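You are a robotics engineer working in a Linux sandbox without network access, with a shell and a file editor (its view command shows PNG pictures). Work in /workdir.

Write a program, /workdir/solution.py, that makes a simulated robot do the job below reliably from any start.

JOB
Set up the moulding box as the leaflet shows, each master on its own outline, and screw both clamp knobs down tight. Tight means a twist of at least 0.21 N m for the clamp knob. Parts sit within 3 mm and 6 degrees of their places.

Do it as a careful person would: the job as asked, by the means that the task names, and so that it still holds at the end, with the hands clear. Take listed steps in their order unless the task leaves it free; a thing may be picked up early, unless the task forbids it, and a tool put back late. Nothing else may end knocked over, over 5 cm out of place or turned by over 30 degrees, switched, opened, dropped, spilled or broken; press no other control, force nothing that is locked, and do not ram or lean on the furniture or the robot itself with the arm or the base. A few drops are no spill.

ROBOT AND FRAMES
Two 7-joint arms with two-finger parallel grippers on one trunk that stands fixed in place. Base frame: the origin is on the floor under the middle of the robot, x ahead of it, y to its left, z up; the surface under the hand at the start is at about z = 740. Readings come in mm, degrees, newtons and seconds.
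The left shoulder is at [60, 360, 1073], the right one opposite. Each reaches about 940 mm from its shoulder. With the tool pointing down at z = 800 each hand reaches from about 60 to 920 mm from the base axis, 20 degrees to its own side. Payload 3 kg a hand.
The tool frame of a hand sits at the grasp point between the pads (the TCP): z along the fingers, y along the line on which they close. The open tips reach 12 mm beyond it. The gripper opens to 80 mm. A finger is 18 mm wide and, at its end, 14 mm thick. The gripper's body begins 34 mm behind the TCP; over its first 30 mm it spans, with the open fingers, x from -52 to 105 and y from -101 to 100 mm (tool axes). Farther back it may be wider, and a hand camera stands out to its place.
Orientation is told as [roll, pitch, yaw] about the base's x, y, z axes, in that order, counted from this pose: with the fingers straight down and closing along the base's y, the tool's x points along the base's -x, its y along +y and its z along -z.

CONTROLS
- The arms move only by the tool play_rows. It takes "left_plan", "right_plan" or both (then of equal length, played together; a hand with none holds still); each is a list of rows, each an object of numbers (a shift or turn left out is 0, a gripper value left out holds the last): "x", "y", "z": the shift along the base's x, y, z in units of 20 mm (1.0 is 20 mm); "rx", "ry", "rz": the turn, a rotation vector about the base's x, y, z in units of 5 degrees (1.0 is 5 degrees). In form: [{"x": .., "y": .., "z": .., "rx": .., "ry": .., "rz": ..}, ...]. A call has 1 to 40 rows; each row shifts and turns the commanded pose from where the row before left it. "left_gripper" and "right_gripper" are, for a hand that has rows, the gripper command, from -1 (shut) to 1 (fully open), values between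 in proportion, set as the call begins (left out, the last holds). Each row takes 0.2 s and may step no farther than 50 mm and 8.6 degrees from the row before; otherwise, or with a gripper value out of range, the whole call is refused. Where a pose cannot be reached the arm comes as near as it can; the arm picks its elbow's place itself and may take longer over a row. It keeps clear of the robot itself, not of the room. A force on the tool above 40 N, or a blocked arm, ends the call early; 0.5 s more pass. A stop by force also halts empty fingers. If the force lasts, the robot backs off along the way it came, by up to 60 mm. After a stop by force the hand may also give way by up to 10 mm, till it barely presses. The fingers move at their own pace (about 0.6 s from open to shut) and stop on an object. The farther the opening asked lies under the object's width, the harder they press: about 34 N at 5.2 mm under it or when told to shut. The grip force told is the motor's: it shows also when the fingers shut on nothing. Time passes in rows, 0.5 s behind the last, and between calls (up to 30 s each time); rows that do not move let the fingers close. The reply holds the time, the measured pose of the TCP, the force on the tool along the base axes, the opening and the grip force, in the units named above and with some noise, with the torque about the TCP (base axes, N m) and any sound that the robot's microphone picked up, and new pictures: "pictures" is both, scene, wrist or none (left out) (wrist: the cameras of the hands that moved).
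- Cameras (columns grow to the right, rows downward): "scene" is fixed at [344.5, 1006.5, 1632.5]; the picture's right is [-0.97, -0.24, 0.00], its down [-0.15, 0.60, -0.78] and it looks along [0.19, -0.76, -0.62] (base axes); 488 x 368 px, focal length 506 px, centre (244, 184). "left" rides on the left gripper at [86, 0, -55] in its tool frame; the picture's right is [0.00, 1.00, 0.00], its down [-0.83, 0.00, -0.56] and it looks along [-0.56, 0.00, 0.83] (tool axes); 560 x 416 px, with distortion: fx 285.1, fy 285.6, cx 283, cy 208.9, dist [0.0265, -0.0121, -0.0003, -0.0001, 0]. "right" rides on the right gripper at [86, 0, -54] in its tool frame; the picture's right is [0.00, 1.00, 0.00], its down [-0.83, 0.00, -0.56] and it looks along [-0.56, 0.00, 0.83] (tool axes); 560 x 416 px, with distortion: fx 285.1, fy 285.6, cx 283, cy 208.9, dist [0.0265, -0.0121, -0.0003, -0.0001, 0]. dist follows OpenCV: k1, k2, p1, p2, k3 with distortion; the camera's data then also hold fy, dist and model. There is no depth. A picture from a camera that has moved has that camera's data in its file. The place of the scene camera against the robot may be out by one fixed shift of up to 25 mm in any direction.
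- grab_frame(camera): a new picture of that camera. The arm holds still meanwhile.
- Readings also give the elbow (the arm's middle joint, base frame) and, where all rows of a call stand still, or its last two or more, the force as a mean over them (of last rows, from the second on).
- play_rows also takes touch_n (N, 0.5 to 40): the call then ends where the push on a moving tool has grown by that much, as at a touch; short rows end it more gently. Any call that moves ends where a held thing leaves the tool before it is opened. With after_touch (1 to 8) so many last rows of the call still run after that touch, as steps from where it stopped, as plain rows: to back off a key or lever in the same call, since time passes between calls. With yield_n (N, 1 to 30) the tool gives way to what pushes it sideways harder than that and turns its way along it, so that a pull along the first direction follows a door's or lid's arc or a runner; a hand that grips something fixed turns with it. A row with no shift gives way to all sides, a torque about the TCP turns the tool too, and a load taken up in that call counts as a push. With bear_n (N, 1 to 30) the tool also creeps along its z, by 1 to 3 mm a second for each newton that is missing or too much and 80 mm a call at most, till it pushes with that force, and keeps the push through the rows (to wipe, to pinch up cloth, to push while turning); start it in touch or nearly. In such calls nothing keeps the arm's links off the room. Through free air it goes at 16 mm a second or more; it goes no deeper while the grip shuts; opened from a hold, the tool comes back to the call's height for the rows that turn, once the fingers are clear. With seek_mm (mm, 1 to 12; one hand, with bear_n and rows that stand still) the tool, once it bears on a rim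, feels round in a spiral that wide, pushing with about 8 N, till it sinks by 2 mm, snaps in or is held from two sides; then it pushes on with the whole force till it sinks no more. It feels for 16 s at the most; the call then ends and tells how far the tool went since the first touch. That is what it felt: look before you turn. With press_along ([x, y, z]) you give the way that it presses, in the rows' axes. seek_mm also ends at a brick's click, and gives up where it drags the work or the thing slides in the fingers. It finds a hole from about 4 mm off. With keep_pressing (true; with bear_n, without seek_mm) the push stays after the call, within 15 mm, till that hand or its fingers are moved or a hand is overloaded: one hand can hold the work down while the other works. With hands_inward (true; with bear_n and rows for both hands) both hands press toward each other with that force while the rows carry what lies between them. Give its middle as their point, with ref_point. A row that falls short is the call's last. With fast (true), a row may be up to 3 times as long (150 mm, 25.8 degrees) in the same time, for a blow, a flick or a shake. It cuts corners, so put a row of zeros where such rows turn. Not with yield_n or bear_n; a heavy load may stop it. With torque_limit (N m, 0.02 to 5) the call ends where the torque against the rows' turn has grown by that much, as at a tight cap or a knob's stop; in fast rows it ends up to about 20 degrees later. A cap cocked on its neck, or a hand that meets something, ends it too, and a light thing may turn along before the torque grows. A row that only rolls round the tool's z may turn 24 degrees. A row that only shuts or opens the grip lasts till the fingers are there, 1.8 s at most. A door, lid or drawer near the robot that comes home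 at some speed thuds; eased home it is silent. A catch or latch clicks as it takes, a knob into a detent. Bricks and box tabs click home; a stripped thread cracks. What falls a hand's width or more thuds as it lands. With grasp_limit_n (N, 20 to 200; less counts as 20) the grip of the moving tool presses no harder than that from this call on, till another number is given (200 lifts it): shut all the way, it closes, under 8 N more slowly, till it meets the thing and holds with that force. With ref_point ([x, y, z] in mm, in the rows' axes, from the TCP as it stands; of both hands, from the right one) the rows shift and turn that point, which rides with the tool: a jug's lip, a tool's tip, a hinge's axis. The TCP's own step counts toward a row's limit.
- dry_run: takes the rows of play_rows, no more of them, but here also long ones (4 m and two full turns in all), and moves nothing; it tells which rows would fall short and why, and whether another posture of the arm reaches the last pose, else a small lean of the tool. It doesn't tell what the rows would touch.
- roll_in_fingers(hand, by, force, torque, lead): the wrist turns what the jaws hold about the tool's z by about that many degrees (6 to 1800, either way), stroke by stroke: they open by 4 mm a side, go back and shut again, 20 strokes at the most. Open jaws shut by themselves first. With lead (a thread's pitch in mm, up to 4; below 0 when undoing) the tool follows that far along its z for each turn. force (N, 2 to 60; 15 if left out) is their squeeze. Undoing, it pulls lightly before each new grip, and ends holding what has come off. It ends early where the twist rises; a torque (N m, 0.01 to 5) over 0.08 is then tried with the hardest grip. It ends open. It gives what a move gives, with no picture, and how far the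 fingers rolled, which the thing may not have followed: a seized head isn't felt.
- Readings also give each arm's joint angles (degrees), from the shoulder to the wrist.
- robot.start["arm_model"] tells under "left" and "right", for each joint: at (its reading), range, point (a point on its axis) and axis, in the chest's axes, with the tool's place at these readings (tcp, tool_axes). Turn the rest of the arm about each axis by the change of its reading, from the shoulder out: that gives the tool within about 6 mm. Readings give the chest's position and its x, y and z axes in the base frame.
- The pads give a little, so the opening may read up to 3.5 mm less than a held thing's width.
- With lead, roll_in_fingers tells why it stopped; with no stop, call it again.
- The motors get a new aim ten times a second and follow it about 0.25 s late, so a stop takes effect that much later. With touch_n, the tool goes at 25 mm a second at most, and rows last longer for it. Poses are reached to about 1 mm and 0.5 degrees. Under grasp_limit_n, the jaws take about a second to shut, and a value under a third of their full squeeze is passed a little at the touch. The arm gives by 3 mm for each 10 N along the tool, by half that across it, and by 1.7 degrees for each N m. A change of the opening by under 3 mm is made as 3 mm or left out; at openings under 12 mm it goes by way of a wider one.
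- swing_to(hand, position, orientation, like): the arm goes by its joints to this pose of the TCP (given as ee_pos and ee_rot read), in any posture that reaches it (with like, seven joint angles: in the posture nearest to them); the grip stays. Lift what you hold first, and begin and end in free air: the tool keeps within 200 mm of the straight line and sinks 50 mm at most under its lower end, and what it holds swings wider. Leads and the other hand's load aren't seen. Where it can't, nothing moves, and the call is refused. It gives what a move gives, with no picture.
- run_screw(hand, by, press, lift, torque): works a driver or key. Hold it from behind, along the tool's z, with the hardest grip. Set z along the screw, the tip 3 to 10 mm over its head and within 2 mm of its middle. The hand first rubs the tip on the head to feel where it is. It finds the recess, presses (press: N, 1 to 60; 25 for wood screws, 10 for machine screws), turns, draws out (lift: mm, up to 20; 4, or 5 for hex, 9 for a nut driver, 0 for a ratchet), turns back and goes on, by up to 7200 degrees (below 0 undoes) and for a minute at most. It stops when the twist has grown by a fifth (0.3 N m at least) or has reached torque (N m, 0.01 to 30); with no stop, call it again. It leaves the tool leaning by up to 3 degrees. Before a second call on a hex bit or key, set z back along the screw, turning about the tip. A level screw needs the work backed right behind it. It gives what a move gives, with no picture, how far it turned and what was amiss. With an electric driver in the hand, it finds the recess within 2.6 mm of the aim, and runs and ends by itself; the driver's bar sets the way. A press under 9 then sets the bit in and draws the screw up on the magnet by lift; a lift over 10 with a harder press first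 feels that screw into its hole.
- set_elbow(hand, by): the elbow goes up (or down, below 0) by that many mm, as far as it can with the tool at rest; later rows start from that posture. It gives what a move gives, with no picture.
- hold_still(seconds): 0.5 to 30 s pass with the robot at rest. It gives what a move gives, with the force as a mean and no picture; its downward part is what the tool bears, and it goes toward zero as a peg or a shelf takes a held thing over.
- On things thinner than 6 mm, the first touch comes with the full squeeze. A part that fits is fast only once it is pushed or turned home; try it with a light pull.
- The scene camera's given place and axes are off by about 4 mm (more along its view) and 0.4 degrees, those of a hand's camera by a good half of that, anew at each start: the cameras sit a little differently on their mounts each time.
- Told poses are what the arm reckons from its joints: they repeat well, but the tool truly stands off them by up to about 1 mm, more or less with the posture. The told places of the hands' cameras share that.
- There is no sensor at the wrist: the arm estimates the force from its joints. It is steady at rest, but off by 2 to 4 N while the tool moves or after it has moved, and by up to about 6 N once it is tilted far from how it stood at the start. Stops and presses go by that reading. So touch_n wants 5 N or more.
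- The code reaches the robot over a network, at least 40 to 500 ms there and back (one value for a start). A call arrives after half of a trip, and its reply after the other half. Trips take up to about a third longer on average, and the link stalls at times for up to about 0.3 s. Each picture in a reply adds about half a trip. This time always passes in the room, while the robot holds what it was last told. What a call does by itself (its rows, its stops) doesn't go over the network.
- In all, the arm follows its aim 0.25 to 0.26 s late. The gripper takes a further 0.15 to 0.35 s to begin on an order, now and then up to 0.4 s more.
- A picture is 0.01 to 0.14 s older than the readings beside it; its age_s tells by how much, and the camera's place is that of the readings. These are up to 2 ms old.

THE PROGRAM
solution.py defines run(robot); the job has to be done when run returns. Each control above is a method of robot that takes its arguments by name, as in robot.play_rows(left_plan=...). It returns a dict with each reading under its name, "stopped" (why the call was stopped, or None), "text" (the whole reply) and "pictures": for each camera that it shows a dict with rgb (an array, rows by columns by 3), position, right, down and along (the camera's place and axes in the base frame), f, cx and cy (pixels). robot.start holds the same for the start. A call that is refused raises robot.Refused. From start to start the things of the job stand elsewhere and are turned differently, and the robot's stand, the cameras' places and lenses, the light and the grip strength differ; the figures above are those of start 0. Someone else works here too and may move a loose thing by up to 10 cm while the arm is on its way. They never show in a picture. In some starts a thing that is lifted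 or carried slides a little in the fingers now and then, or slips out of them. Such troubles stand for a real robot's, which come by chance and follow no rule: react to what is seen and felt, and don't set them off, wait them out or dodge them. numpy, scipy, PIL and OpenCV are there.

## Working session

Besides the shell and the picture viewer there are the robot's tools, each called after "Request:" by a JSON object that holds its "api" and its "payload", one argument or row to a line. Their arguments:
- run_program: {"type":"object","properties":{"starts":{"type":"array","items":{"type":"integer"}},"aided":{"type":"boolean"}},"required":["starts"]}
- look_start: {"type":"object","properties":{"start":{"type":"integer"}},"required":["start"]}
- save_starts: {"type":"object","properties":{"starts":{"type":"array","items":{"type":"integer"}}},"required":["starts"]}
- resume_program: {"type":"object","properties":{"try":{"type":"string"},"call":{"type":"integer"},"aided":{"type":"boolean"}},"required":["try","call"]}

Start 0 reads:
t: 0.0
left_ee_pos: [570.3, 108.8, 1063.4]
left_ee_rot: [0.0, 0.0, -0.1]
left_ft_force: [0.0, 0.0, 0.0]
left_ft_torque: [0.0, 0.0, 0.0]
left_width: 80.0
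left_grasp_force: 0.0
left_joint angles: [21.0, 4.0, 5.3, 114.7, -0.4, 61.3, 26.4]
left_elbow: [154.1, 316.1, 1381.9]
right_ee_pos: [478.0, -331.6, 1054.9]
right_ee_rot: [0.2, -0.1, -0.2]
right_ft_force: [0.0, 0.0, 0.0]
right_ft_torque: [0.0, 0.0, 0.0]
right_width: 80.0
right_grasp_force: 0.1
right_joint angles: [0.1, -21.4, 3.5, 143.7, 1.7, 57.5, 2.7]
right_elbow: [21.1, -355.1, 1397.0]
chest position: [-0.1, 0.2, 1073.0]
chest axes: [[1.0, 0.0, 0.0], [0.0, 1.0, 0.0], [0.0, 0.0, 1.0]]
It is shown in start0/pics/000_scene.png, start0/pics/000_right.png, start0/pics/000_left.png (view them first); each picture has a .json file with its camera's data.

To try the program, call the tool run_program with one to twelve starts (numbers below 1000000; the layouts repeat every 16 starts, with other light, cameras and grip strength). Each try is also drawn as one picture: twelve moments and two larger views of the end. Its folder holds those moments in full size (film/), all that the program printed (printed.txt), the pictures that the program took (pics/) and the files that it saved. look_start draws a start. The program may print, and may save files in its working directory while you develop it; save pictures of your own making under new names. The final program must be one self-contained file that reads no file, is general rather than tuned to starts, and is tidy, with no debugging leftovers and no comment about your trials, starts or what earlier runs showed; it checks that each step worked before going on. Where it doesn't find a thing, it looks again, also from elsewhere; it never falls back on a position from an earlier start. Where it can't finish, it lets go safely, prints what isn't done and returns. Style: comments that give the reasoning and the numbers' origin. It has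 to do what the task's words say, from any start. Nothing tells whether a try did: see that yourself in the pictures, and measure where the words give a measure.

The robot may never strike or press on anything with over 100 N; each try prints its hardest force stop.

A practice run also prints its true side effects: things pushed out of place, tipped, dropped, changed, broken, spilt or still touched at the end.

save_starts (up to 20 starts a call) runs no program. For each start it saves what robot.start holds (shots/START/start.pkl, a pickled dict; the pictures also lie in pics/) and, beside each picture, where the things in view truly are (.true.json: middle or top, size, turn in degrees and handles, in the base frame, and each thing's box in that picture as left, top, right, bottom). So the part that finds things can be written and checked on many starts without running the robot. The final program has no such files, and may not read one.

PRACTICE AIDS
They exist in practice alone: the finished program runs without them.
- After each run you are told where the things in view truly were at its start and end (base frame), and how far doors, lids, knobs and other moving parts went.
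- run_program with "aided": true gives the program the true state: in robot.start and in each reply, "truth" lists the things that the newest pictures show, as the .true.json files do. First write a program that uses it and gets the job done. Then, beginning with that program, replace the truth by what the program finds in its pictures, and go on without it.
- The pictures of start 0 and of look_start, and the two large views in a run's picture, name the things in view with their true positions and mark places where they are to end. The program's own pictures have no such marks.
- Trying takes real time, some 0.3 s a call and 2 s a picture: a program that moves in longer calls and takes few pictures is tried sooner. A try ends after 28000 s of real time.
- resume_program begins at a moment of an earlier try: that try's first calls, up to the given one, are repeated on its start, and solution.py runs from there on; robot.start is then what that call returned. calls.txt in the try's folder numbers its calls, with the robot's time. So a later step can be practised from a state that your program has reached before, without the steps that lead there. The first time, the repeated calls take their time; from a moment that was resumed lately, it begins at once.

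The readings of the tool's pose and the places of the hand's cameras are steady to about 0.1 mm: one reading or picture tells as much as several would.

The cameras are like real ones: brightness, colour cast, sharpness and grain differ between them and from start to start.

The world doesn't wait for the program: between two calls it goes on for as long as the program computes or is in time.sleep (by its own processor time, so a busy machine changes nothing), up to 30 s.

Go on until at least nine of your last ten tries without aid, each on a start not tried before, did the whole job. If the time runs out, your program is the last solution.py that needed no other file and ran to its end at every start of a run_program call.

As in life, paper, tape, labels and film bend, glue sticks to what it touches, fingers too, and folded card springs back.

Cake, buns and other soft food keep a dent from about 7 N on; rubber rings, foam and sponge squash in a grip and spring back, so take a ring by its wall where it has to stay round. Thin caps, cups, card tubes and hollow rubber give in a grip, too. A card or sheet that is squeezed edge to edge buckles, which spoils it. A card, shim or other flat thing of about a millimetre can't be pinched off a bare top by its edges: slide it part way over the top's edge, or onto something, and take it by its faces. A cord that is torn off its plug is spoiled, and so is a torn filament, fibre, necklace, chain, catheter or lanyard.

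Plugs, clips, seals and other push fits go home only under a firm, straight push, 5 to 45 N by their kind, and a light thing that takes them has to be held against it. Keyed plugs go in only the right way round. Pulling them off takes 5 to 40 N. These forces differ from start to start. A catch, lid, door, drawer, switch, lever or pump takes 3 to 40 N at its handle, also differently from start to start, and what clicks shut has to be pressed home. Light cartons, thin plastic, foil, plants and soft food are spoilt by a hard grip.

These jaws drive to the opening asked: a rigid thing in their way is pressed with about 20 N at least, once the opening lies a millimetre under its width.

```bash
cd /workdir; ls -laR . | head -50; for f in start0/pics/*.json; do echo $f; cat $f; echo; done; python3 --version; nproc; free -g
```

```text
.:
total 16
drwxr-xr-x  4 agent agent 4096 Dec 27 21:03 .
drwxr-xr-x 22 root  root  4096 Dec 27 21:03 ..
drwxr-xr-x  2 agent agent 4096 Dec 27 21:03 pics
drwxr-xr-x  3 agent agent 4096 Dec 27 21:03 start0

./pics:
total 8
drwxr-xr-x 2 agent agent 4096 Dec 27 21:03 .
drwxr-xr-x 4 agent agent 4096 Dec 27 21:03 ..

./start0:
total 12
drwxr-xr-x 3 agent agent 4096 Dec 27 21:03 .
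drwxr-xr-x 4 agent agent 4096 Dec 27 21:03 ..
drwxr-xr-x 2 agent agent 4096 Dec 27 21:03 pics

./start0/pics:
total 932
drwxr-xr-x 2 agent agent   4096 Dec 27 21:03 .
drwxr-xr-x 3 agent agent   4096 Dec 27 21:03 ..
-rw-r--r-- 1 agent agent    274 Jan  1  1970 000_left.json
-rw-r--r-- 1 agent agent 334365 Jan  1  1970 000_left.png
-rw-r--r-- 1 agent agent    273 Jan  1  1970 000_right.json
-rw-r--r-- 1 agent agent 298448 Jan  1  1970 000_right.png
-rw-r--r-- 1 agent agent    196 Jan  1  1970 000_scene.json
-rw-r--r-- 1 agent agent 297986 Jan  1  1970 000_scene.png
start0/pics/000_left.json
{"position": [484.6, 108.9, 1118.0], "right": [0.0023, 1.0, -0.001], "down": [0.8277, -0.0014, 0.5612], "along": [0.5612, -0.0021, -0.8277], "f": 285.1, "cx": 283.0, "cy": 208.9, "fy": 285.6, "dist": [0.0265, -0.0121, -0.0003, -0.0001, 0], "model": "radial", "age_s": 0.042}
start0/pics/000_right.json
{"position": [391.9, -330.9, 1110.2], "right": [0.0042, 1.0, 0.003], "down": [0.8259, -0.0051, 0.5638], "along": [0.5638, 0.0001, -0.8259], "f": 285.1, "cx": 283.0, "cy": 208.9, "fy": 285.6, "dist": [0.0265, -0.0121, -0.0003, -0.0001, 0], "model": "radial", "age_s": 0.054}
start0/pics/000_scene.json
{"position": [344.5, 1006.5, 1632.5], "right": [-0.971, -0.239, 0.0], "down": [-0.1488, 0.6044, -0.7826], "along": [0.1871, -0.7599, -0.6225], "f": 505.5, "cx": 244.0, "cy": 184.0, "age_s": 0.032}
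Python 3.13.15
2
               total        used        free      shared  buff/cache   available
Mem:               3           0           3           0           0           3
Swap:              0           0           0
```

View /workdir/start0/pics/000_scene.png

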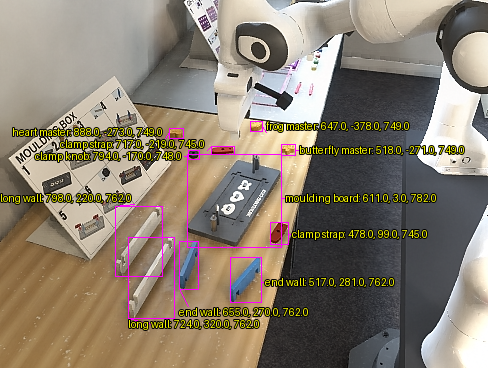

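View /workdir/start0/pics/000_left.png

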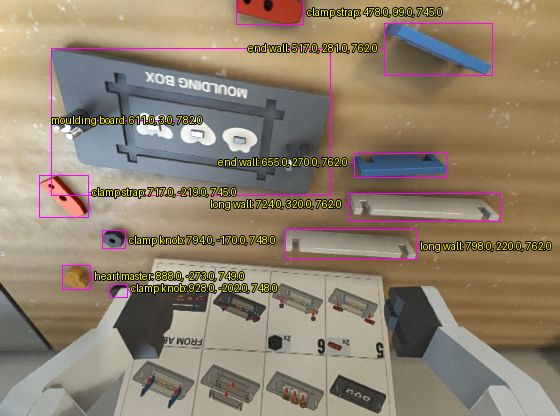

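View /workdir/start0/pics/000_right.png

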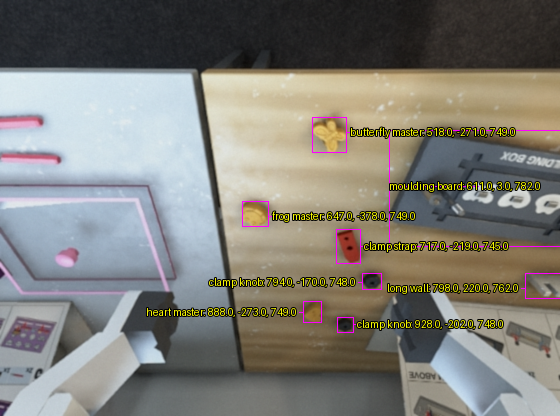

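Request:
{"api": "save_starts", "payload": {
  "starts": [0,1,2,3,4,5,6,7,8,9,10,11,12,13,14,15]
}}

```text
shots/0: start.pkl, pics/000_scene.true.json, pics/000_right.true.json, pics/000_left.true.json
shots/1: start.pkl, pics/000_scene.true.json, pics/000_right.true.json, pics/000_left.true.json
shots/2: start.pkl, pics/000_scene.true.json, pics/000_right.true.json, pics/000_left.true.json
shots/3: start.pkl, pics/000_scene.true.json, pics/000_right.true.json, pics/000_left.true.json
shots/4: start.pkl, pics/000_scene.true.json, pics/000_right.true.json, pics/000_left.true.json
shots/5: start.pkl, pics/000_scene.true.json, pics/000_right.true.json, pics/000_left.true.json
shots/6: start.pkl, pics/000_scene.true.json, pics/000_right.true.json, pics/000_left.true.json
shots/7: start.pkl, pics/000_scene.true.json, pics/000_right.true.json, pics/000_left.true.json
shots/8: start.pkl, pics/000_scene.true.json, pics/000_right.true.json, pics/000_left.true.json
shots/9: start.pkl, pics/000_scene.true.json, pics/000_right.true.json, pics/000_left.true.json
shots/10: start.pkl, pics/000_scene.true.json, pics/000_right.true.json, pics/000_left.true.json
shots/11: start.pkl, pics/000_scene.true.json, pics/000_right.true.json, pics/000_left.true.json
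shots/12: start.pkl, pics/000_scene.true.json, pics/000_right.true.json, pics/000_left.true.json
shots/13: start.pkl, pics/000_scene.true.json, pics/000_right.true.json, pics/000_left.true.json
shots/14: start.pkl, pics/000_scene.true.json, pics/000_right.true.json, pics/000_left.true.json
shots/15: start.pkl, pics/000_scene.true.json, pics/000_right.true.json, pics/000_left.true.json
```

Request:
{"api": "look_start", "payload": {
  "start": 1
}}

```text
t: 0.0
left_ee_pos: [534.3, 280.4, 1035.0]
left_ee_rot: [0.0, 0.0, 0.0]
left_ft_force: [0.0, 0.0, 0.0]
left_ft_torque: [0.0, 0.0, 0.0]
left_width: 80.0
left_grasp_force: 0.1
left_joint angles: [5.9, -8.9, 3.5, 134.4, 0.7, 54.5, 9.0]
left_elbow: [91.9, 352.1, 1398.0]
right_ee_pos: [634.4, -231.9, 1017.7]
right_ee_rot: [0.0, 0.0, 0.1]
right_ft_force: [0.0, 0.0, 0.0]
right_ft_torque: [0.0, 0.0, 0.0]
right_width: 80.0
right_grasp_force: 0.0
right_joint angles: [8.1, 9.9, 4.7, 114.0, -1.0, 56.1, 13.2]
right_elbow: [193.1, -334.1, 1370.1]
chest position: [0.1, -0.0, 1072.8]
chest axes: [[1.0, -0.0002, 0.0], [0.0002, 1.0, 0.0], [0.0, 0.0, 1.0]]
pictures: runs/002_start1/pics/000_scene.png, runs/002_start1/pics/000_right.png, runs/002_start1/pics/000_left.png
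```

```bash
cd /workdir; ls shots/0 shots/0/pics; cat shots/0/pics/000_scene.true.json; echo; cat shots/0/pics/000_left.true.json; echo; python3 -c "
import pickle
d=pickle.load(open('shots/0/start.pkl','rb'))
for k,v in d.items():
    if k=='pictures':
        for c,p in v.items(): print(c,{kk:(vv if kk!='rgb' else vv.shape) for kk,vv in p.items()})
    else: print(k,repr(v))
"; pip list 2>/dev/null
```

```text
shots/0:
pics
start.pkl

shots/0/pics:
000_left.json
000_left.png
000_left.true.json
000_right.json
000_right.png
000_right.true.json
000_scene.json
000_scene.png
000_scene.true.json
{"time_s": 0.0, "things": [{"name": "moulding board", "centre": [611.0, 3.0, 782.0], "size": [320.0, 140.0, 84.0], "yaw": -99.0, "tilt": 0, "foot_top_z": [740.0, 824.0], "box": [187, 154, 281, 247]}, {"name": "frog master", "centre": [647.0, -378.0, 749.0], "size": [44.0, 33.0, 18.0], "yaw": -129.0, "tilt": 0, "foot_top_z": [740.0, 758.0], "box": [250, 121, 262, 131]}, {"name": "heart master", "centre": [888.0, -273.0, 749.0], "size": [44.0, 36.0, 19.0], "yaw": 2.0, "tilt": 0, "foot_top_z": [740.0, 759.0], "box": [169, 128, 183, 138]}, {"name": "butterfly master", "centre": [518.0, -271.0, 749.0], "size": [44.0, 31.0, 19.0], "yaw": -138.0, "tilt": 0, "foot_top_z": [740.0, 759.0], "box": [281, 144, 295, 155]}, {"name": "long wall", "centre": [798.0, 220.0, 762.0], "size": [210.0, 10.0, 44.0], "yaw": -95.0, "tilt": 0, "foot_top_z": [740.0, 784.0], "box": [115, 206, 162, 276]}, {"name": "end wall", "centre": [655.0, 270.0, 762.0], "size": [110.0, 10.0, 44.0], "yaw": -88.0, "tilt": 0, "foot_top_z": [740.0, 784.0], "box": [179, 241, 198, 289]}, {"name": "clamp strap", "centre": [478.0, 99.0, 745.0], "size": [68.0, 26.0, 10.0], "yaw": -102.0, "tilt": 0, "foot_top_z": [740.0, 750.0], "box":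 [270, 222, 288, 244]}, {"name": "long wall", "centre": [724.0, 320.0, 762.0], "size": [210.0, 10.0, 44.0], "yaw": -94.0, "tilt": 0, "foot_top_z": [740.0, 784.0], "box": [128, 237, 174, 318]}, {"name": "end wall", "centre": [517.0, 281.0, 762.0], "size": [110.0, 10.0, 44.0], "yaw": -110.0, "tilt": 0, "foot_top_z": [740.0, 784.0], "box": [230, 257, 261, 302]}, {"name": "clamp strap", "centre": [717.0, -219.0, 745.0], "size": [68.0, 26.0, 10.0], "yaw": -159.0, "tilt": 0, "foot_top_z": [740.0, 750.0], "box": [211, 146, 234, 154]}, {"name": "clamp knob", "centre": [794.0, -170.0, 748.0], "size": [32.0, 32.0, 17.0], "yaw": 156.0, "tilt": 0, "foot_top_z": [740.0, 757.0], "box": [188, 150, 199, 159]}, {"name": "clamp knob", "centre": [928.0, -202.0, 748.0], "size": [32.0, 32.0, 17.0], "yaw": 2.0, "tilt": 0, "foot_top_z": [740.0, 757.0]}]}
{"time_s": 0.0, "things": [{"name": "moulding board", "centre": [611.0, 3.0, 782.0], "size": [320.0, 140.0, 84.0], "yaw": -99.0, "tilt": 0, "foot_top_z": [740.0, 824.0], "box": [51, 48, 330, 195]}, {"name": "frog master", "centre": [647.0, -378.0, 749.0], "size": [44.0, 33.0, 18.0], "yaw": -129.0, "tilt": 0, "foot_top_z": [740.0, 758.0]}, {"name": "heart master", "centre": [888.0, -273.0, 749.0], "size": [44.0, 36.0, 19.0], "yaw": 2.0, "tilt": 0, "foot_top_z": [740.0, 759.0], "box": [62, 265, 90, 289]}, {"name": "butterfly master", "centre": [518.0, -271.0, 749.0], "size": [44.0, 31.0, 19.0], "yaw": -138.0, "tilt": 0, "foot_top_z": [740.0, 759.0]}, {"name": "long wall", "centre": [798.0, 220.0, 762.0], "size": [210.0, 10.0, 44.0], "yaw": -95.0, "tilt": 0, "foot_top_z": [740.0, 784.0], "box": [285, 229, 416, 259]}, {"name": "end wall", "centre": [655.0, 270.0, 762.0], "size": [110.0, 10.0, 44.0], "yaw": -88.0, "tilt": 0, "foot_top_z": [740.0, 784.0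], "box": [354, 153, 447, 177]}, {"name": "clamp strap", "centre": [478.0, 99.0, 745.0], "size": [68.0, 26.0, 10.0], "yaw": -102.0, "tilt": 0, "foot_top_z": [740.0, 750.0], "box": [236, -1, 303, 24]}, {"name": "long wall", "centre": [724.0, 320.0, 762.0], "size": [210.0, 10.0, 44.0], "yaw": -94.0, "tilt": 0, "foot_top_z": [740.0, 784.0], "box": [348, 193, 500, 221]}, {"name": "end wall", "centre": [517.0, 281.0, 762.0], "size": [110.0, 10.0, 44.0], "yaw": -110.0, "tilt": 0, "foot_top_z": [740.0, 784.0], "box": [384, 23, 492, 75]}, {"name": "clamp strap", "centre": [717.0, -219.0, 745.0], "size": [68.0, 26.0, 10.0], "yaw": -159.0, "tilt": 0, "foot_top_z": [740.0, 750.0], "box": [39, 175, 88, 217]}, {"name": "clamp knob", "centre": [794.0, -170.0, 748.0], "size": [32.0, 32.0, 17.0], "yaw": 156.0, "tilt": 0, "foot_top_z": [740.0, 757.0], "box": [102, 230, 125, 248]}, {"name": "clamp knob", "centre": [928.0, -202.0, 748.0], "size": [32.0, 32.0, 17.0], "yaw": 2.0, "tilt": 0, "foot_top_z": [740.0, 757.0], "box": [109, 284, 127, 297]}]}
stopped None
text 't: 0.0\nleft_ee_pos: [570.3, 108.8, 1063.4]\nleft_ee_rot: [0.0, 0.0, -0.1]\nleft_ft_force: [0.0, 0.0, 0.0]\nleft_ft_torque: [0.0, 0.0, 0.0]\nleft_width: 80.0\nleft_grasp_force: 0.0\nleft_joint angles: [21.0, 4.0, 5.3, 114.7, -0.4, 61.3, 26.4]\nleft_elbow: [154.1, 316.1, 1381.9]\nright_ee_pos: [478.0, -331.6, 1054.9]\nright_ee_rot: [0.2, -0.1, -0.2]\nright_ft_force: [0.0, 0.0, 0.0]\nright_ft_torque: [0.0, 0.0, 0.0]\nright_width: 80.0\nright_grasp_force: 0.1\nright_joint angles: [0.1, -21.4, 3.5, 143.7, 1.7, 57.5, 2.7]\nright_elbow: [21.1, -355.1, 1397.0]\nchest position: [-0.1, 0.2, 1073.0]\nchest axes: [[1.0, 0.0, 0.0], [0.0, 1.0, 0.0], [0.0, 0.0, 1.0]]'
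t 0.0
left_ee_pos [570.3, 108.8, 1063.4]
left_ee_rot [0.0, 0.0, -0.1]
left_ft_force [0.0, 0.0, 0.0]
left_ft_torque [0.0, 0.0, 0.0]
left_width 80.0
left_grasp_force 0.0
left_joint angles [21.0, 4.0, 5.3, 114.7, -0.4, 61.3, 26.4]
left_elbow [154.1, 316.1, 1381.9]
right_ee_pos [478.0, -331.6, 1054.9]
right_ee_rot [0.2, -0.1, -0.2]
right_ft_force [0.0, 0.0, 0.0]
right_ft_torque [0.0, 0.0, 0.0]
right_width 80.0
right_grasp_force 0.1
right_joint angles [0.1, -21.4, 3.5, 143.7, 1.7, 57.5, 2.7]
right_elbow [21.1, -355.1, 1397.0]
chest position [-0.1, 0.2, 1073.0]
chest axes [[1.0, 0.0, 0.0], [0.0, 1.0, 0.0], [0.0, 0.0, 1.0]]
scene {'position': array([ 344.5, 1006.5, 1632.5]), 'right': array([-0.971, -0.239,  0.   ]), 'down': array([-0.1488,  0.6044, -0.7826]), 'along': array([ 0.1871, -0.7599, -0.6225]), 'f': 505.5, 'cx': 244.0, 'cy': 184.0, 'age_s': 0.032, 'rgb': (368, 488, 3)}
right {'position': array([ 391.9, -330.9, 1110.2]), 'right': array([0.0042, 1.    , 0.003 ]), 'down': array([ 0.8259, -0.0051,  0.5638]), 'along': array([ 5.638e-01,  1.000e-04, -8.259e-01]), 'f': 285.1, 'cx': 283.0, 'cy': 208.9, 'fy': 285.6, 'dist': array([ 0.0265, -0.0121, -0.0003, -0.0001,  0.    ]), 'model': 'radial', 'age_s': 0.054, 'rgb': (416, 560, 3)}
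left {'position': array([ 484.6,  108.9, 1118. ]), 'right': array([ 0.0023,  1.    , -0.001 ]), 'down': array([ 0.8277, -0.0014,  0.5612]), 'along': array([ 0.5612, -0.0021, -0.8277]), 'f': 285.1, 'cx': 283.0, 'cy': 208.9, 'fy': 285.6, 'dist': array([ 0.0265, -0.0121, -0.0003, -0.0001,  0.    ]), 'model': 'radial', 'age_s': 0.042, 'rgb': (416, 560, 3)}
arm_model {'left': {'at': [21.0, 4.03, 5.3, 114.67, -0.38, 61.33, 26.39], 'range': [[-164.0, 164.0], [-99.0, 99.0], [-164.0, 164.0], [6.0, 174.0], [-164.0, 164.0], [-33.0, 179.0], [-209.0, 119.0]], 'point': [[60.0, 360.0, 0.0], [60.0, 360.0, 0.0], [80.7, 352.0, 315.2], [154.5, 315.6, 309.4], [491.7, 148.1, 197.5], [491.7, 148.1, 197.5], [570.4, 108.9, 90.5]], 'axis': [[0.0, 0.0, -1.0], [0.3584, 0.9336, 0.0], [-0.0656, 0.0252, -0.9975], [0.4429, 0.8965, -0.0065], [-0.7852, 0.3914, 0.4799], [0.4458, 0.8952, -0.0007], [0.0005, 0.0006, 1.0]], 'slides': [False, False, False, False, False, False, False], 'tcp': [570.4, 108.8, -9.5], 'tool_axes': [[-1.0, 0.0015, 0.0005], [0.0015, 1.0, -0.0006], [-0.0005, -0.0006, -1.0]]}, 'right': {'at': [0.14, -21.39, 3.52, 143.68, 1.72, 57.53, 2.7], 'range': [[-164.0, 164.0], [-99.0, 99.0], [-164.0, 164.0], [6.0, 174.0], [-164.0, 164.0], [-33.0, 179.0], [-209.0, 119.0]], 'point': [[60.0, -360.0, 0.0], [60.0, -360.0, 0.0], [-55.2, -360.3, 294.2], [21.4, -355.0, 324.3], [389.5, -336.1, 188.7], [389.5, -336.1, 188.7], [477.7, -331.9, 81.9]], 'axis': [[0.0, 0.0, 1.0], [-0.0024, 1.0, 0.0], [-0.3647, -0.0009, 0.9311], [-0.0596, 0.998, -0.0224], [0.8442, 0.0384, -0.5347], [-0.0436, 0.999, 0.0029], [0.0025, 0.0031, -1.0]], 'slides': [False, False, False, False, False, False, False], 'tcp': [478.0, -331.6, -18.1], 'tool_axes': [[-1.0, 0.0035, -0.0025], [0.0035, 1.0, 0.0031], [0.0025, 0.0031, -1.0]]}}
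```

View /workdir/runs/002_start1/pics/000_scene.png

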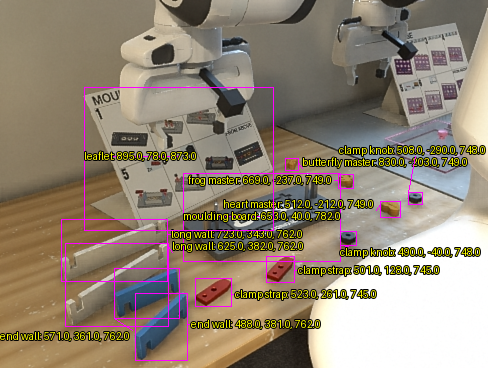

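View /workdir/runs/002_start1/pics/000_left.png

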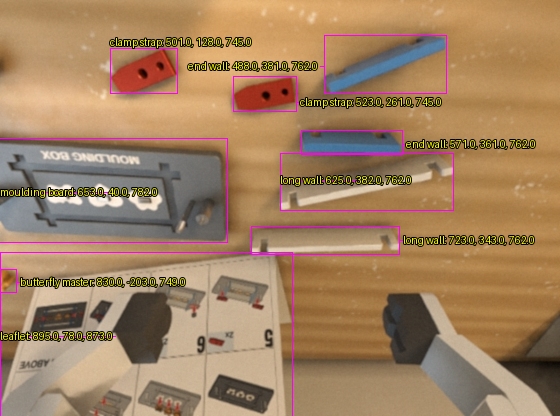

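```bash
cd /workdir; mkdir -p dev; cat > dev/list.py <<'E'
import json,pickle,numpy as np,cv2
for s in range(16):
    T={}
    for c in ['scene','left','right']:
        for t in json.load(open(f'shots/{s}/pics/000_{c}.true.json'))['things']:
            T[(t['name'],tuple(t['centre']))]=t
    d=pickle.load(open(f'shots/{s}/start.pkl','rb'))
    print('START',s,d['left_ee_pos'],d['right_ee_pos'],d['scene']['position'] if 'scene' in d else d['pictures']['scene']['position'],d['chest position'])
    for k in sorted(T):
        t=T[k]; print('   ',t['name'],t['centre'],t['size'],t['yaw'],t['tilt'],{kk:v for kk,v in t.items() if kk not in('name','centre','size','yaw','tilt','box','foot_top_z')} or '')
for c in ['scene','left','right']:
    ims=[cv2.imread(f'shots/{s}/pics/000_{c}.png') for s in range(16)]
    rows=[np.hstack(ims[i*4:i*4+4]) for i in range(4)]
    cv2.imwrite(f'dev/sheet_{c}.png',np.vstack(rows))
E
python3 dev/list.py
```

```text
START 0 [570.3, 108.8, 1063.4] [478.0, -331.6, 1054.9] [ 344.5 1006.5 1632.5] [-0.1, 0.2, 1073.0]
    butterfly master [518.0, -271.0, 749.0] [44.0, 31.0, 19.0] -138.0 0 
    clamp knob [794.0, -170.0, 748.0] [32.0, 32.0, 17.0] 156.0 0 
    clamp knob [928.0, -202.0, 748.0] [32.0, 32.0, 17.0] 2.0 0 
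    clamp strap [478.0, 99.0, 745.0] [68.0, 26.0, 10.0] -102.0 0 
    clamp strap [717.0, -219.0, 745.0] [68.0, 26.0, 10.0] -159.0 0 
    end wall [517.0, 281.0, 762.0] [110.0, 10.0, 44.0] -110.0 0 
    end wall [655.0, 270.0, 762.0] [110.0, 10.0, 44.0] -88.0 0 
    frog master [647.0, -378.0, 749.0] [44.0, 33.0, 18.0] -129.0 0 
    heart master [888.0, -273.0, 749.0] [44.0, 36.0, 19.0] 2.0 0 
    long wall [724.0, 320.0, 762.0] [210.0, 10.0, 44.0] -94.0 0 
    long wall [798.0, 220.0, 762.0] [210.0, 10.0, 44.0] -95.0 0 
    moulding board [611.0, 3.0, 782.0] [320.0, 140.0, 84.0] -99.0 0 
START 1 [534.3, 280.4, 1035.0] [634.4, -231.9, 1017.7] [ -53.9  639.5 1285.6] [0.1, -0.0, 1072.8]
    butterfly master [830.0, -203.0, 749.0] [44.0, 31.0, 19.0] 126.0 0 
    clamp knob [490.0, -40.0, 748.0] [32.0, 32.0, 17.0] -152.0 0 
    clamp knob [508.0, -290.0, 748.0] [32.0, 32.0, 17.0] -102.0 0 
    clamp strap [501.0, 128.0, 745.0] [68.0, 26.0, 10.0] 110.0 0 
    clamp strap [523.0, 261.0, 745.0] [68.0, 26.0, 10.0] 101.0 0 
    end wall [488.0, 381.0, 762.0] [110.0, 10.0, 44.0] -69.0 0 
    end wall [571.0, 361.0, 762.0] [110.0, 10.0, 44.0] -91.0 0 
    frog master [669.0, -237.0, 749.0] [44.0, 33.0, 18.0] -36.0 0 
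    heart master [512.0, -212.0, 749.0] [44.0, 36.0, 19.0] -4.0 0 
    leaflet [895.0, 78.0, 873.0] [420.0, 193.0, 265.0] -81.0 0 
    long wall [625.0, 382.0, 762.0] [210.0, 10.0, 44.0] -76.0 0 
    long wall [723.0, 343.0, 762.0] [210.0, 10.0, 44.0] -88.0 0 
    moulding board [653.0, 40.0, 782.0] [320.0, 140.0, 84.0] -93.0 0 
START 2 [492.3, 262.9, 1019.6] [586.3, -215.5, 1067.4] [ 425.   -84.5 1825.7] [-0.0, 0.2, 1072.7]
    butterfly master [542.0, 47.0, 749.0] [44.0, 31.0, 19.0] -38.0 0 
    clamp knob [544.0, -45.0, 748.0] [32.0, 32.0, 17.0] 28.0 0 
    clamp knob [822.0, -105.0, 748.0] [32.0, 32.0, 17.0] 55.0 0 
    clamp strap [505.0, 172.0, 745.0] [68.0, 26.0, 10.0] -144.0 0 
    clamp strap [549.0, -303.0, 745.0] [68.0, 26.0, 10.0] -115.0 0 
    end wall [479.0, 377.0, 762.0] [110.0, 10.0, 44.0] -90.0 0 
    end wall [581.0, 282.0, 762.0] [110.0, 10.0, 44.0] -110.0 0 
    frog master [597.0, -130.0, 749.0] [44.0, 33.0, 18.0] 74.0 0 
    heart master [809.0, 87.0, 749.0] [44.0, 36.0, 19.0] 179.0 0 
    long wall [652.0, 409.0, 762.0] [210.0, 10.0, 44.0] -93.0 0 
    long wall [708.0, 423.0, 762.0] [210.0, 10.0, 44.0] -92.0 0 
    moulding board [698.0, 80.0, 782.0] [320.0, 140.0, 84.0] -90.0 0 
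START 3 [513.7, 422.3, 1048.6] [595.1, -36.3, 1086.6] [ 303.  1563.7 1945.5] [-0.2, -0.0, 1073.0]
    butterfly master [424.0, 262.0, 749.0] [44.0, 31.0, 19.0] -147.0 0 
    clamp knob [521.0, -69.0, 748.0] [32.0, 32.0, 17.0] -81.0 0 
    clamp knob [771.0, -140.0, 748.0] [32.0, 32.0, 17.0] -151.0 0 
    clamp strap [445.0, 353.0, 745.0] [68.0, 26.0, 10.0] 63.0 0 
    clamp strap [459.0, -131.0, 745.0] [68.0, 26.0, 10.0] -88.0 0 
    end wall [481.0, 508.0, 762.0] [110.0, 10.0, 44.0] -72.0 0 
    end wall [576.0, 516.0, 762.0] [110.0, 10.0, 44.0] -80.0 0 
    frog master [624.0, -75.0, 749.0] [44.0, 33.0, 18.0] 31.0 0 
    heart master [552.0, -135.0, 749.0] [44.0, 36.0, 19.0] -178.0 0 
    leaflet [923.0, 122.0, 873.0] [420.0, 193.0, 265.0] -100.0 0 
    long wall [624.0, 534.0, 762.0] [210.0, 10.0, 44.0] -85.0 0 
    long wall [689.0, 533.0, 762.0] [210.0, 10.0, 44.0] -91.0 0 
    moulding board [635.0, 177.0, 782.0] [320.0, 140.0, 84.0] -117.0 0 
START 4 [522.1, 267.8, 1054.8] [533.2, -142.5, 1106.5] [ 281.5  949.9 1898.9] [-0.2, 0.1, 1072.9]
    butterfly master [793.0, -261.0, 749.0] [44.0, 31.0, 19.0] 34.0 0 
    clamp knob [541.0, -48.0, 748.0] [32.0, 32.0, 17.0] 152.0 0 
    clamp knob [804.0, -92.0, 748.0] [32.0, 32.0, 17.0] 8.0 0 
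    clamp strap [514.0, 84.0, 745.0] [68.0, 26.0, 10.0] 145.0 0 
    clamp strap [576.0, 274.0, 745.0] [68.0, 26.0, 10.0] 159.0 0 
    end wall [541.0, 456.0, 762.0] [110.0, 10.0, 44.0] -102.0 0 
    end wall [586.0, 435.0, 762.0] [110.0, 10.0, 44.0] -95.0 0 
    frog master [627.0, -197.0, 749.0] [44.0, 33.0, 18.0] 49.0 0 
    heart master [752.0, -157.0, 749.0] [44.0, 36.0, 19.0] -128.0 0 
    long wall [689.0, 432.0, 762.0] [210.0, 10.0, 44.0] -91.0 0 
    long wall [798.0, 467.0, 762.0] [210.0, 10.0, 44.0] -111.0 0 
    moulding board [722.0, 141.0, 782.0] [320.0, 140.0, 84.0] -86.0 0 
START 5 [631.5, 183.3, 1072.0] [458.5, -281.1, 1088.8] [ -19.3 1338.2 1790.8] [-0.1, -0.0, 1072.9]
    butterfly master [847.0, -202.0, 749.0] [44.0, 31.0, 19.0] 113.0 0 
    clamp knob [549.0, 75.0, 748.0] [32.0, 32.0, 17.0] -165.0 0 
    clamp knob [650.0, -309.0, 748.0] [32.0, 32.0, 17.0] -64.0 0 
    clamp strap [578.0, -24.0, 745.0] [68.0, 26.0, 10.0] 151.0 0 
    clamp strap [590.0, -124.0, 745.0] [68.0, 26.0, 10.0] 46.0 0 
    end wall [556.0, 387.0, 762.0] [110.0, 10.0, 44.0] -115.0 0 
    end wall [636.0, 350.0, 762.0] [110.0, 10.0, 44.0] -89.0 0 
    frog master [566.0, -296.0, 749.0] [44.0, 33.0, 18.0] 23.0 0 
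    heart master [551.0, -210.0, 749.0] [44.0, 36.0, 19.0] -34.0 0 
    long wall [690.0, 428.0, 762.0] [210.0, 10.0, 44.0] -78.0 0 
    long wall [799.0, 407.0, 762.0] [210.0, 10.0, 44.0] -127.0 0 
    moulding board [737.0, 46.0, 782.0] [320.0, 140.0, 84.0] 88.0 0 
START 6 [607.6, 227.3, 1090.2] [579.8, -284.5, 1045.1] [ -78.1  988.5 1631.9] [-0.1, 0.1, 1072.9]
    butterfly master [650.0, -123.0, 749.0] [44.0, 31.0, 19.0] -66.0 0 
    case lid [648.0, -560.0, 770.0] [258.0, 198.0, 59.0] -90.0 0 
    chubby brush [458.0, -590.0, 746.0] [100.0, 13.0, 11.0] -87.0 0 
    chubby brush [506.0, -590.0, 746.0] [100.0, 13.0, 11.0] -92.0 0 
    clamp knob [630.0, -250.0, 748.0] [32.0, 32.0, 17.0] 168.0 0 
    clamp knob [726.0, -192.0, 748.0] [32.0, 32.0, 17.0] 56.0 0 
    clamp strap [529.0, 41.0, 745.0] [68.0, 26.0, 10.0] 144.0 0 
    clamp strap [561.0, -143.0, 745.0] [68.0, 26.0, 10.0] 17.0 0 
    end wall [469.0, 357.0, 762.0] [110.0, 10.0, 44.0] -73.0 0 
    end wall [587.0, 359.0, 762.0] [110.0, 10.0, 44.0] -104.0 0 
    frog master [515.0, -279.0, 749.0] [44.0, 33.0, 18.0] 169.0 0 
    heart master [468.0, -100.0, 749.0] [44.0, 36.0, 19.0] 78.0 0 
    leaflet [893.0, 132.0, 873.0] [420.0, 193.0, 265.0] -88.0 0 
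    long wall [645.0, 428.0, 762.0] [210.0, 10.0, 44.0] -79.0 0 
    long wall [744.0, 451.0, 762.0] [210.0, 10.0, 44.0] -89.0 0 
    moulding board [688.0, 110.0, 782.0] [320.0, 140.0, 84.0] -86.0 0 
START 7 [616.8, 319.0, 1025.4] [623.7, -276.3, 1016.5] [  71.1 -615.5 1268.8] [-0.0, 0.1, 1072.9]
    butterfly master [717.0, -340.0, 749.0] [44.0, 31.0, 19.0] 36.0 0 
    clamp knob [518.0, -328.0, 748.0] [32.0, 32.0, 17.0] 94.0 0 
    clamp knob [778.0, -27.0, 748.0] [32.0, 32.0, 17.0] 177.0 0 
    clamp strap [563.0, 441.0, 745.0] [68.0, 26.0, 10.0] 30.0 0 
    clamp strap [723.0, -245.0, 745.0] [68.0, 26.0, 10.0] 44.0 0 
    end wall [519.0, 210.0, 762.0] [110.0, 10.0, 44.0] -81.0 0 
    end wall [631.0, 323.0, 762.0] [110.0, 10.0, 44.0] -95.0 0 
    frog master [511.0, -187.0, 749.0] [44.0, 33.0, 18.0] 48.0 0 
    heart master [595.0, -202.0, 749.0] [44.0, 36.0, 19.0] 104.0 0 
    long wall [696.0, 366.0, 762.0] [210.0, 10.0, 44.0] -95.0 0 
    long wall [792.0, 318.0, 762.0] [210.0, 10.0, 44.0] -85.0 0 
    moulding board [659.0, 49.0, 782.0] [320.0, 140.0, 84.0] -93.0 0 
START 8 [509.3, 241.4, 1022.6] [579.7, -251.2, 1068.8] [ 205.6  980.9 2157.9] [0.0, 0.2, 1073.1]
    butterfly master [742.0, -263.0, 749.0] [44.0, 31.0, 19.0] -144.0 0 
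    clamp knob [571.0, -264.0, 748.0] [32.0, 32.0, 17.0] -12.0 0 
    clamp knob [629.0, -259.0, 748.0] [32.0, 32.0, 17.0] -133.0 0 
    clamp strap [556.0, 175.0, 745.0] [68.0, 26.0, 10.0] -1.0 0 
    clamp strap [580.0, 107.0, 745.0] [68.0, 26.0, 10.0] -87.0 0 
    end wall [499.0, 281.0, 762.0] [110.0, 10.0, 44.0] -87.0 0 
    end wall [602.0, 313.0, 762.0] [110.0, 10.0, 44.0] -94.0 0 
    frog master [561.0, -55.0, 749.0] [44.0, 33.0, 18.0] 63.0 0 
    heart master [712.0, -360.0, 749.0] [44.0, 36.0, 19.0] -80.0 0 
    long wall [673.0, 303.0, 762.0] [210.0, 10.0, 44.0] -101.0 0 
    long wall [792.0, 254.0, 762.0] [210.0, 10.0, 44.0] -107.0 0 
    moulding board [714.0, -28.0, 782.0] [320.0, 140.0, 84.0] -94.0 0 
START 9 [384.3, 434.0, 1008.0] [485.6, 10.9, 1038.9] [ 346.   720.5 1688. ] [0.1, -0.1, 1073.1]
    butterfly master [842.0, -38.0, 749.0] [44.0, 31.0, 19.0] 92.0 0 
    clamp knob [533.0, -217.0, 748.0] [32.0, 32.0, 17.0] 100.0 0 
    clamp knob [656.0, -95.0, 748.0] [32.0, 32.0, 17.0] -81.0 0 
    clamp strap [513.0, 599.0, 745.0] [68.0, 26.0, 10.0] -144.0 0 
    clamp strap [525.0, 372.0, 745.0] [68.0, 26.0, 10.0] -165.0 0 
    end wall [546.0, 501.0, 762.0] [110.0, 10.0, 44.0] -115.0 0 
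    end wall [610.0, 522.0, 762.0] [110.0, 10.0, 44.0] -103.0 0 
    frog master [547.0, -42.0, 749.0] [44.0, 33.0, 18.0] -155.0 0 
    heart master [796.0, 150.0, 749.0] [44.0, 36.0, 19.0] -99.0 0 
    long wall [677.0, 493.0, 762.0] [210.0, 10.0, 44.0] -82.0 0 
    long wall [796.0, 415.0, 762.0] [210.0, 10.0, 44.0] -89.0 0 
    moulding board [671.0, 199.0, 782.0] [320.0, 140.0, 84.0] 86.0 0 
START 10 [656.0, 200.1, 1050.1] [458.5, -292.6, 1078.2] [ 241.8 1350.5 1744.7] [0.2, 0.0, 1073.0]
    butterfly master [923.0, -336.0, 749.0] [44.0, 31.0, 19.0] 144.0 0 
    clamp knob [633.0, -409.0, 748.0] [32.0, 32.0, 17.0] -107.0 0 
    clamp knob [676.0, -241.0, 748.0] [32.0, 32.0, 17.0] -175.0 0 
    clamp strap [562.0, -167.0, 745.0] [68.0, 26.0, 10.0] 20.0 0 
    clamp strap [628.0, 1.0, 745.0] [68.0, 26.0, 10.0] -177.0 0 
    end wall [542.0, 181.0, 762.0] [110.0, 10.0, 44.0] -93.0 0 
    end wall [634.0, 245.0, 762.0] [110.0, 10.0, 44.0] -110.0 0 
    frog master [658.0, -323.0, 749.0] [44.0, 33.0, 18.0] 10.0 0 
    heart master [534.0, -429.0, 749.0] [44.0, 36.0, 19.0] -20.0 0 
    long wall [709.0, 291.0, 762.0] [210.0, 10.0, 44.0] -89.0 0 
    long wall [756.0, 235.0, 762.0] [210.0, 10.0, 44.0] -94.0 0 
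    moulding board [792.0, -112.0, 782.0] [320.0, 140.0, 84.0] 93.0 0 
START 11 [457.7, 311.6, 1028.7] [677.7, -136.5, 1085.6] [ 461.3  776.5 1593. ] [0.1, 0.0, 1073.1]
    butterfly master [687.0, -205.0, 749.0] [44.0, 31.0, 19.0] -47.0 0 
    clamp knob [617.0, -155.0, 748.0] [32.0, 32.0, 17.0] -176.0 0 
    clamp knob [812.0, -85.0, 748.0] [32.0, 32.0, 17.0] 123.0 0 
    clamp strap [643.0, 357.0, 745.0] [68.0, 26.0, 10.0] 92.0 0 
    clamp strap [745.0, -41.0, 745.0] [68.0, 26.0, 10.0] 103.0 0 
    end wall [557.0, 462.0, 762.0] [110.0, 10.0, 44.0] -78.0 0 
    end wall [616.0, 462.0, 762.0] [110.0, 10.0, 44.0] -88.0 0 
    frog master [754.0, -150.0, 749.0] [44.0, 33.0, 18.0] 81.0 0 
    heart master [638.0, 222.0, 749.0] [44.0, 36.0, 19.0] 82.0 0 
    long wall [750.0, 487.0, 762.0] [210.0, 10.0, 44.0] -101.0 0 
    long wall [844.0, 519.0, 762.0] [210.0, 10.0, 44.0] -71.0 0 
    moulding board [764.0, 177.0, 782.0] [320.0, 140.0, 84.0] -90.0 0 
START 12 [541.9, 310.1, 1023.6] [631.5, -132.3, 1092.3] [ 195.8 -560.9 1393. ] [0.0, -0.0, 1073.0]
    butterfly master [479.0, 175.0, 749.0] [44.0, 31.0, 19.0] -157.0 0 
    clamp knob [658.0, -204.0, 748.0] [32.0, 32.0, 17.0] 104.0 0 
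    clamp knob [818.0, -148.0, 748.0] [32.0, 32.0, 17.0] 154.0 0 
    clamp strap [448.0, -134.0, 745.0] [68.0, 26.0, 10.0] -103.0 0 
    clamp strap [475.0, 257.0, 745.0] [68.0, 26.0, 10.0] 160.0 0 
    end wall [447.0, 388.0, 762.0] [110.0, 10.0, 44.0] -98.0 0 
    end wall [525.0, 402.0, 762.0] [110.0, 10.0, 44.0] -120.0 0 
    frog master [522.0, -239.0, 749.0] [44.0, 33.0, 18.0] 57.0 0 
    heart master [505.0, 19.0, 749.0] [44.0, 36.0, 19.0] 29.0 0 
    long wall [626.0, 372.0, 762.0] [210.0, 10.0, 44.0] -112.0 0 
    long wall [773.0, 386.0, 762.0] [210.0, 10.0, 44.0] -116.0 0 
    moulding board [664.0, 85.0, 782.0] [320.0, 140.0, 84.0] -102.0 0 
START 13 [485.4, 198.0, 1001.2] [555.7, -159.6, 1066.4] [ 181.8 1253.8 1976. ] [0.1, 0.1, 1073.1]
    butterfly master [482.0, 23.0, 749.0] [44.0, 31.0, 19.0] -74.0 0 
    clamp knob [441.0, -128.0, 748.0] [32.0, 32.0, 17.0] 157.0 0 
    clamp knob [546.0, -307.0, 748.0] [32.0, 32.0, 17.0] -100.0 0 
    clamp strap [452.0, 203.0, 745.0] [68.0, 26.0, 10.0] -91.0 0 
    clamp strap [614.0, -203.0, 745.0] [68.0, 26.0, 10.0] 65.0 0 
    end wall [447.0, 340.0, 762.0] [110.0, 10.0, 44.0] -91.0 0 
    end wall [500.0, 313.0, 762.0] [110.0, 10.0, 44.0] -93.0 0 
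    frog master [724.0, -161.0, 749.0] [44.0, 33.0, 18.0] 85.0 0 
    heart master [416.0, 1.0, 749.0] [44.0, 36.0, 19.0] 131.0 0 
    leaflet [891.0, -27.0, 873.0] [420.0, 193.0, 265.0] -97.0 0 
    long wall [579.0, 364.0, 762.0] [210.0, 10.0, 44.0] -78.0 0 
    long wall [720.0, 278.0, 762.0] [210.0, 10.0, 44.0] -81.0 0 
    moulding board [593.0, 49.0, 782.0] [320.0, 140.0, 84.0] -91.0 0 
START 14 [482.7, 298.5, 1077.2] [678.8, -125.4, 1025.1] [ 211.7 1079.3 1644.2] [-0.1, -0.1, 1073.1]
    butterfly master [793.0, -178.0, 749.0] [44.0, 31.0, 19.0] -103.0 0 
    clamp knob [572.0, -120.0, 748.0] [32.0, 32.0, 17.0] -173.0 0 
    clamp strap [459.0, 328.0, 745.0] [68.0, 26.0, 10.0] 176.0 0 
    clamp strap [789.0, 75.0, 745.0] [68.0, 26.0, 10.0] -100.0 0 
    end wall [522.0, 407.0, 762.0] [110.0, 10.0, 44.0] -83.0 0 
    end wall [575.0, 405.0, 762.0] [110.0, 10.0, 44.0] -82.0 0 
    frog master [413.0, -130.0, 749.0] [44.0, 33.0, 18.0] 37.0 0 
    heart master [676.0, -264.0, 749.0] [44.0, 36.0, 19.0] 15.0 0 
    leaflet [948.0, 77.0, 873.0] [420.0, 193.0, 265.0] -94.0 0 
    long wall [622.0, 409.0, 762.0] [210.0, 10.0, 44.0] -89.0 0 
    long wall [756.0, 402.0, 762.0] [210.0, 10.0, 44.0] -83.0 0 
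    moulding board [606.0, 114.0, 782.0] [320.0, 140.0, 84.0] -89.0 0 
START 15 [451.4, 272.7, 1067.8] [530.5, -127.3, 1064.2] [ 369.4  904.  1474.6] [-0.1, -0.1, 1073.0]
    butterfly master [800.0, -36.0, 749.0] [44.0, 31.0, 19.0] 44.0 0 
    clamp knob [651.0, -102.0, 748.0] [32.0, 32.0, 17.0] 85.0 0 
    clamp knob [708.0, -14.0, 748.0] [32.0, 32.0, 17.0] -105.0 0 
    clamp strap [479.0, 317.0, 745.0] [68.0, 26.0, 10.0] -54.0 0 
    clamp strap [746.0, -223.0, 745.0] [68.0, 26.0, 10.0] -69.0 0 
    end wall [547.0, 289.0, 762.0] [110.0, 10.0, 44.0] -81.0 0 
    end wall [600.0, 315.0, 762.0] [110.0, 10.0, 44.0] -99.0 0 
    frog master [638.0, -170.0, 749.0] [44.0, 33.0, 18.0] -86.0 0 
    heart master [902.0, -231.0, 749.0] [44.0, 36.0, 19.0] -79.0 0 
    long wall [657.0, 412.0, 762.0] [210.0, 10.0, 44.0] -100.0 0 
    long wall [725.0, 419.0, 762.0] [210.0, 10.0, 44.0] -99.0 0 
    moulding board [656.0, 121.0, 782.0] [320.0, 140.0, 84.0] -8.0 0 
```

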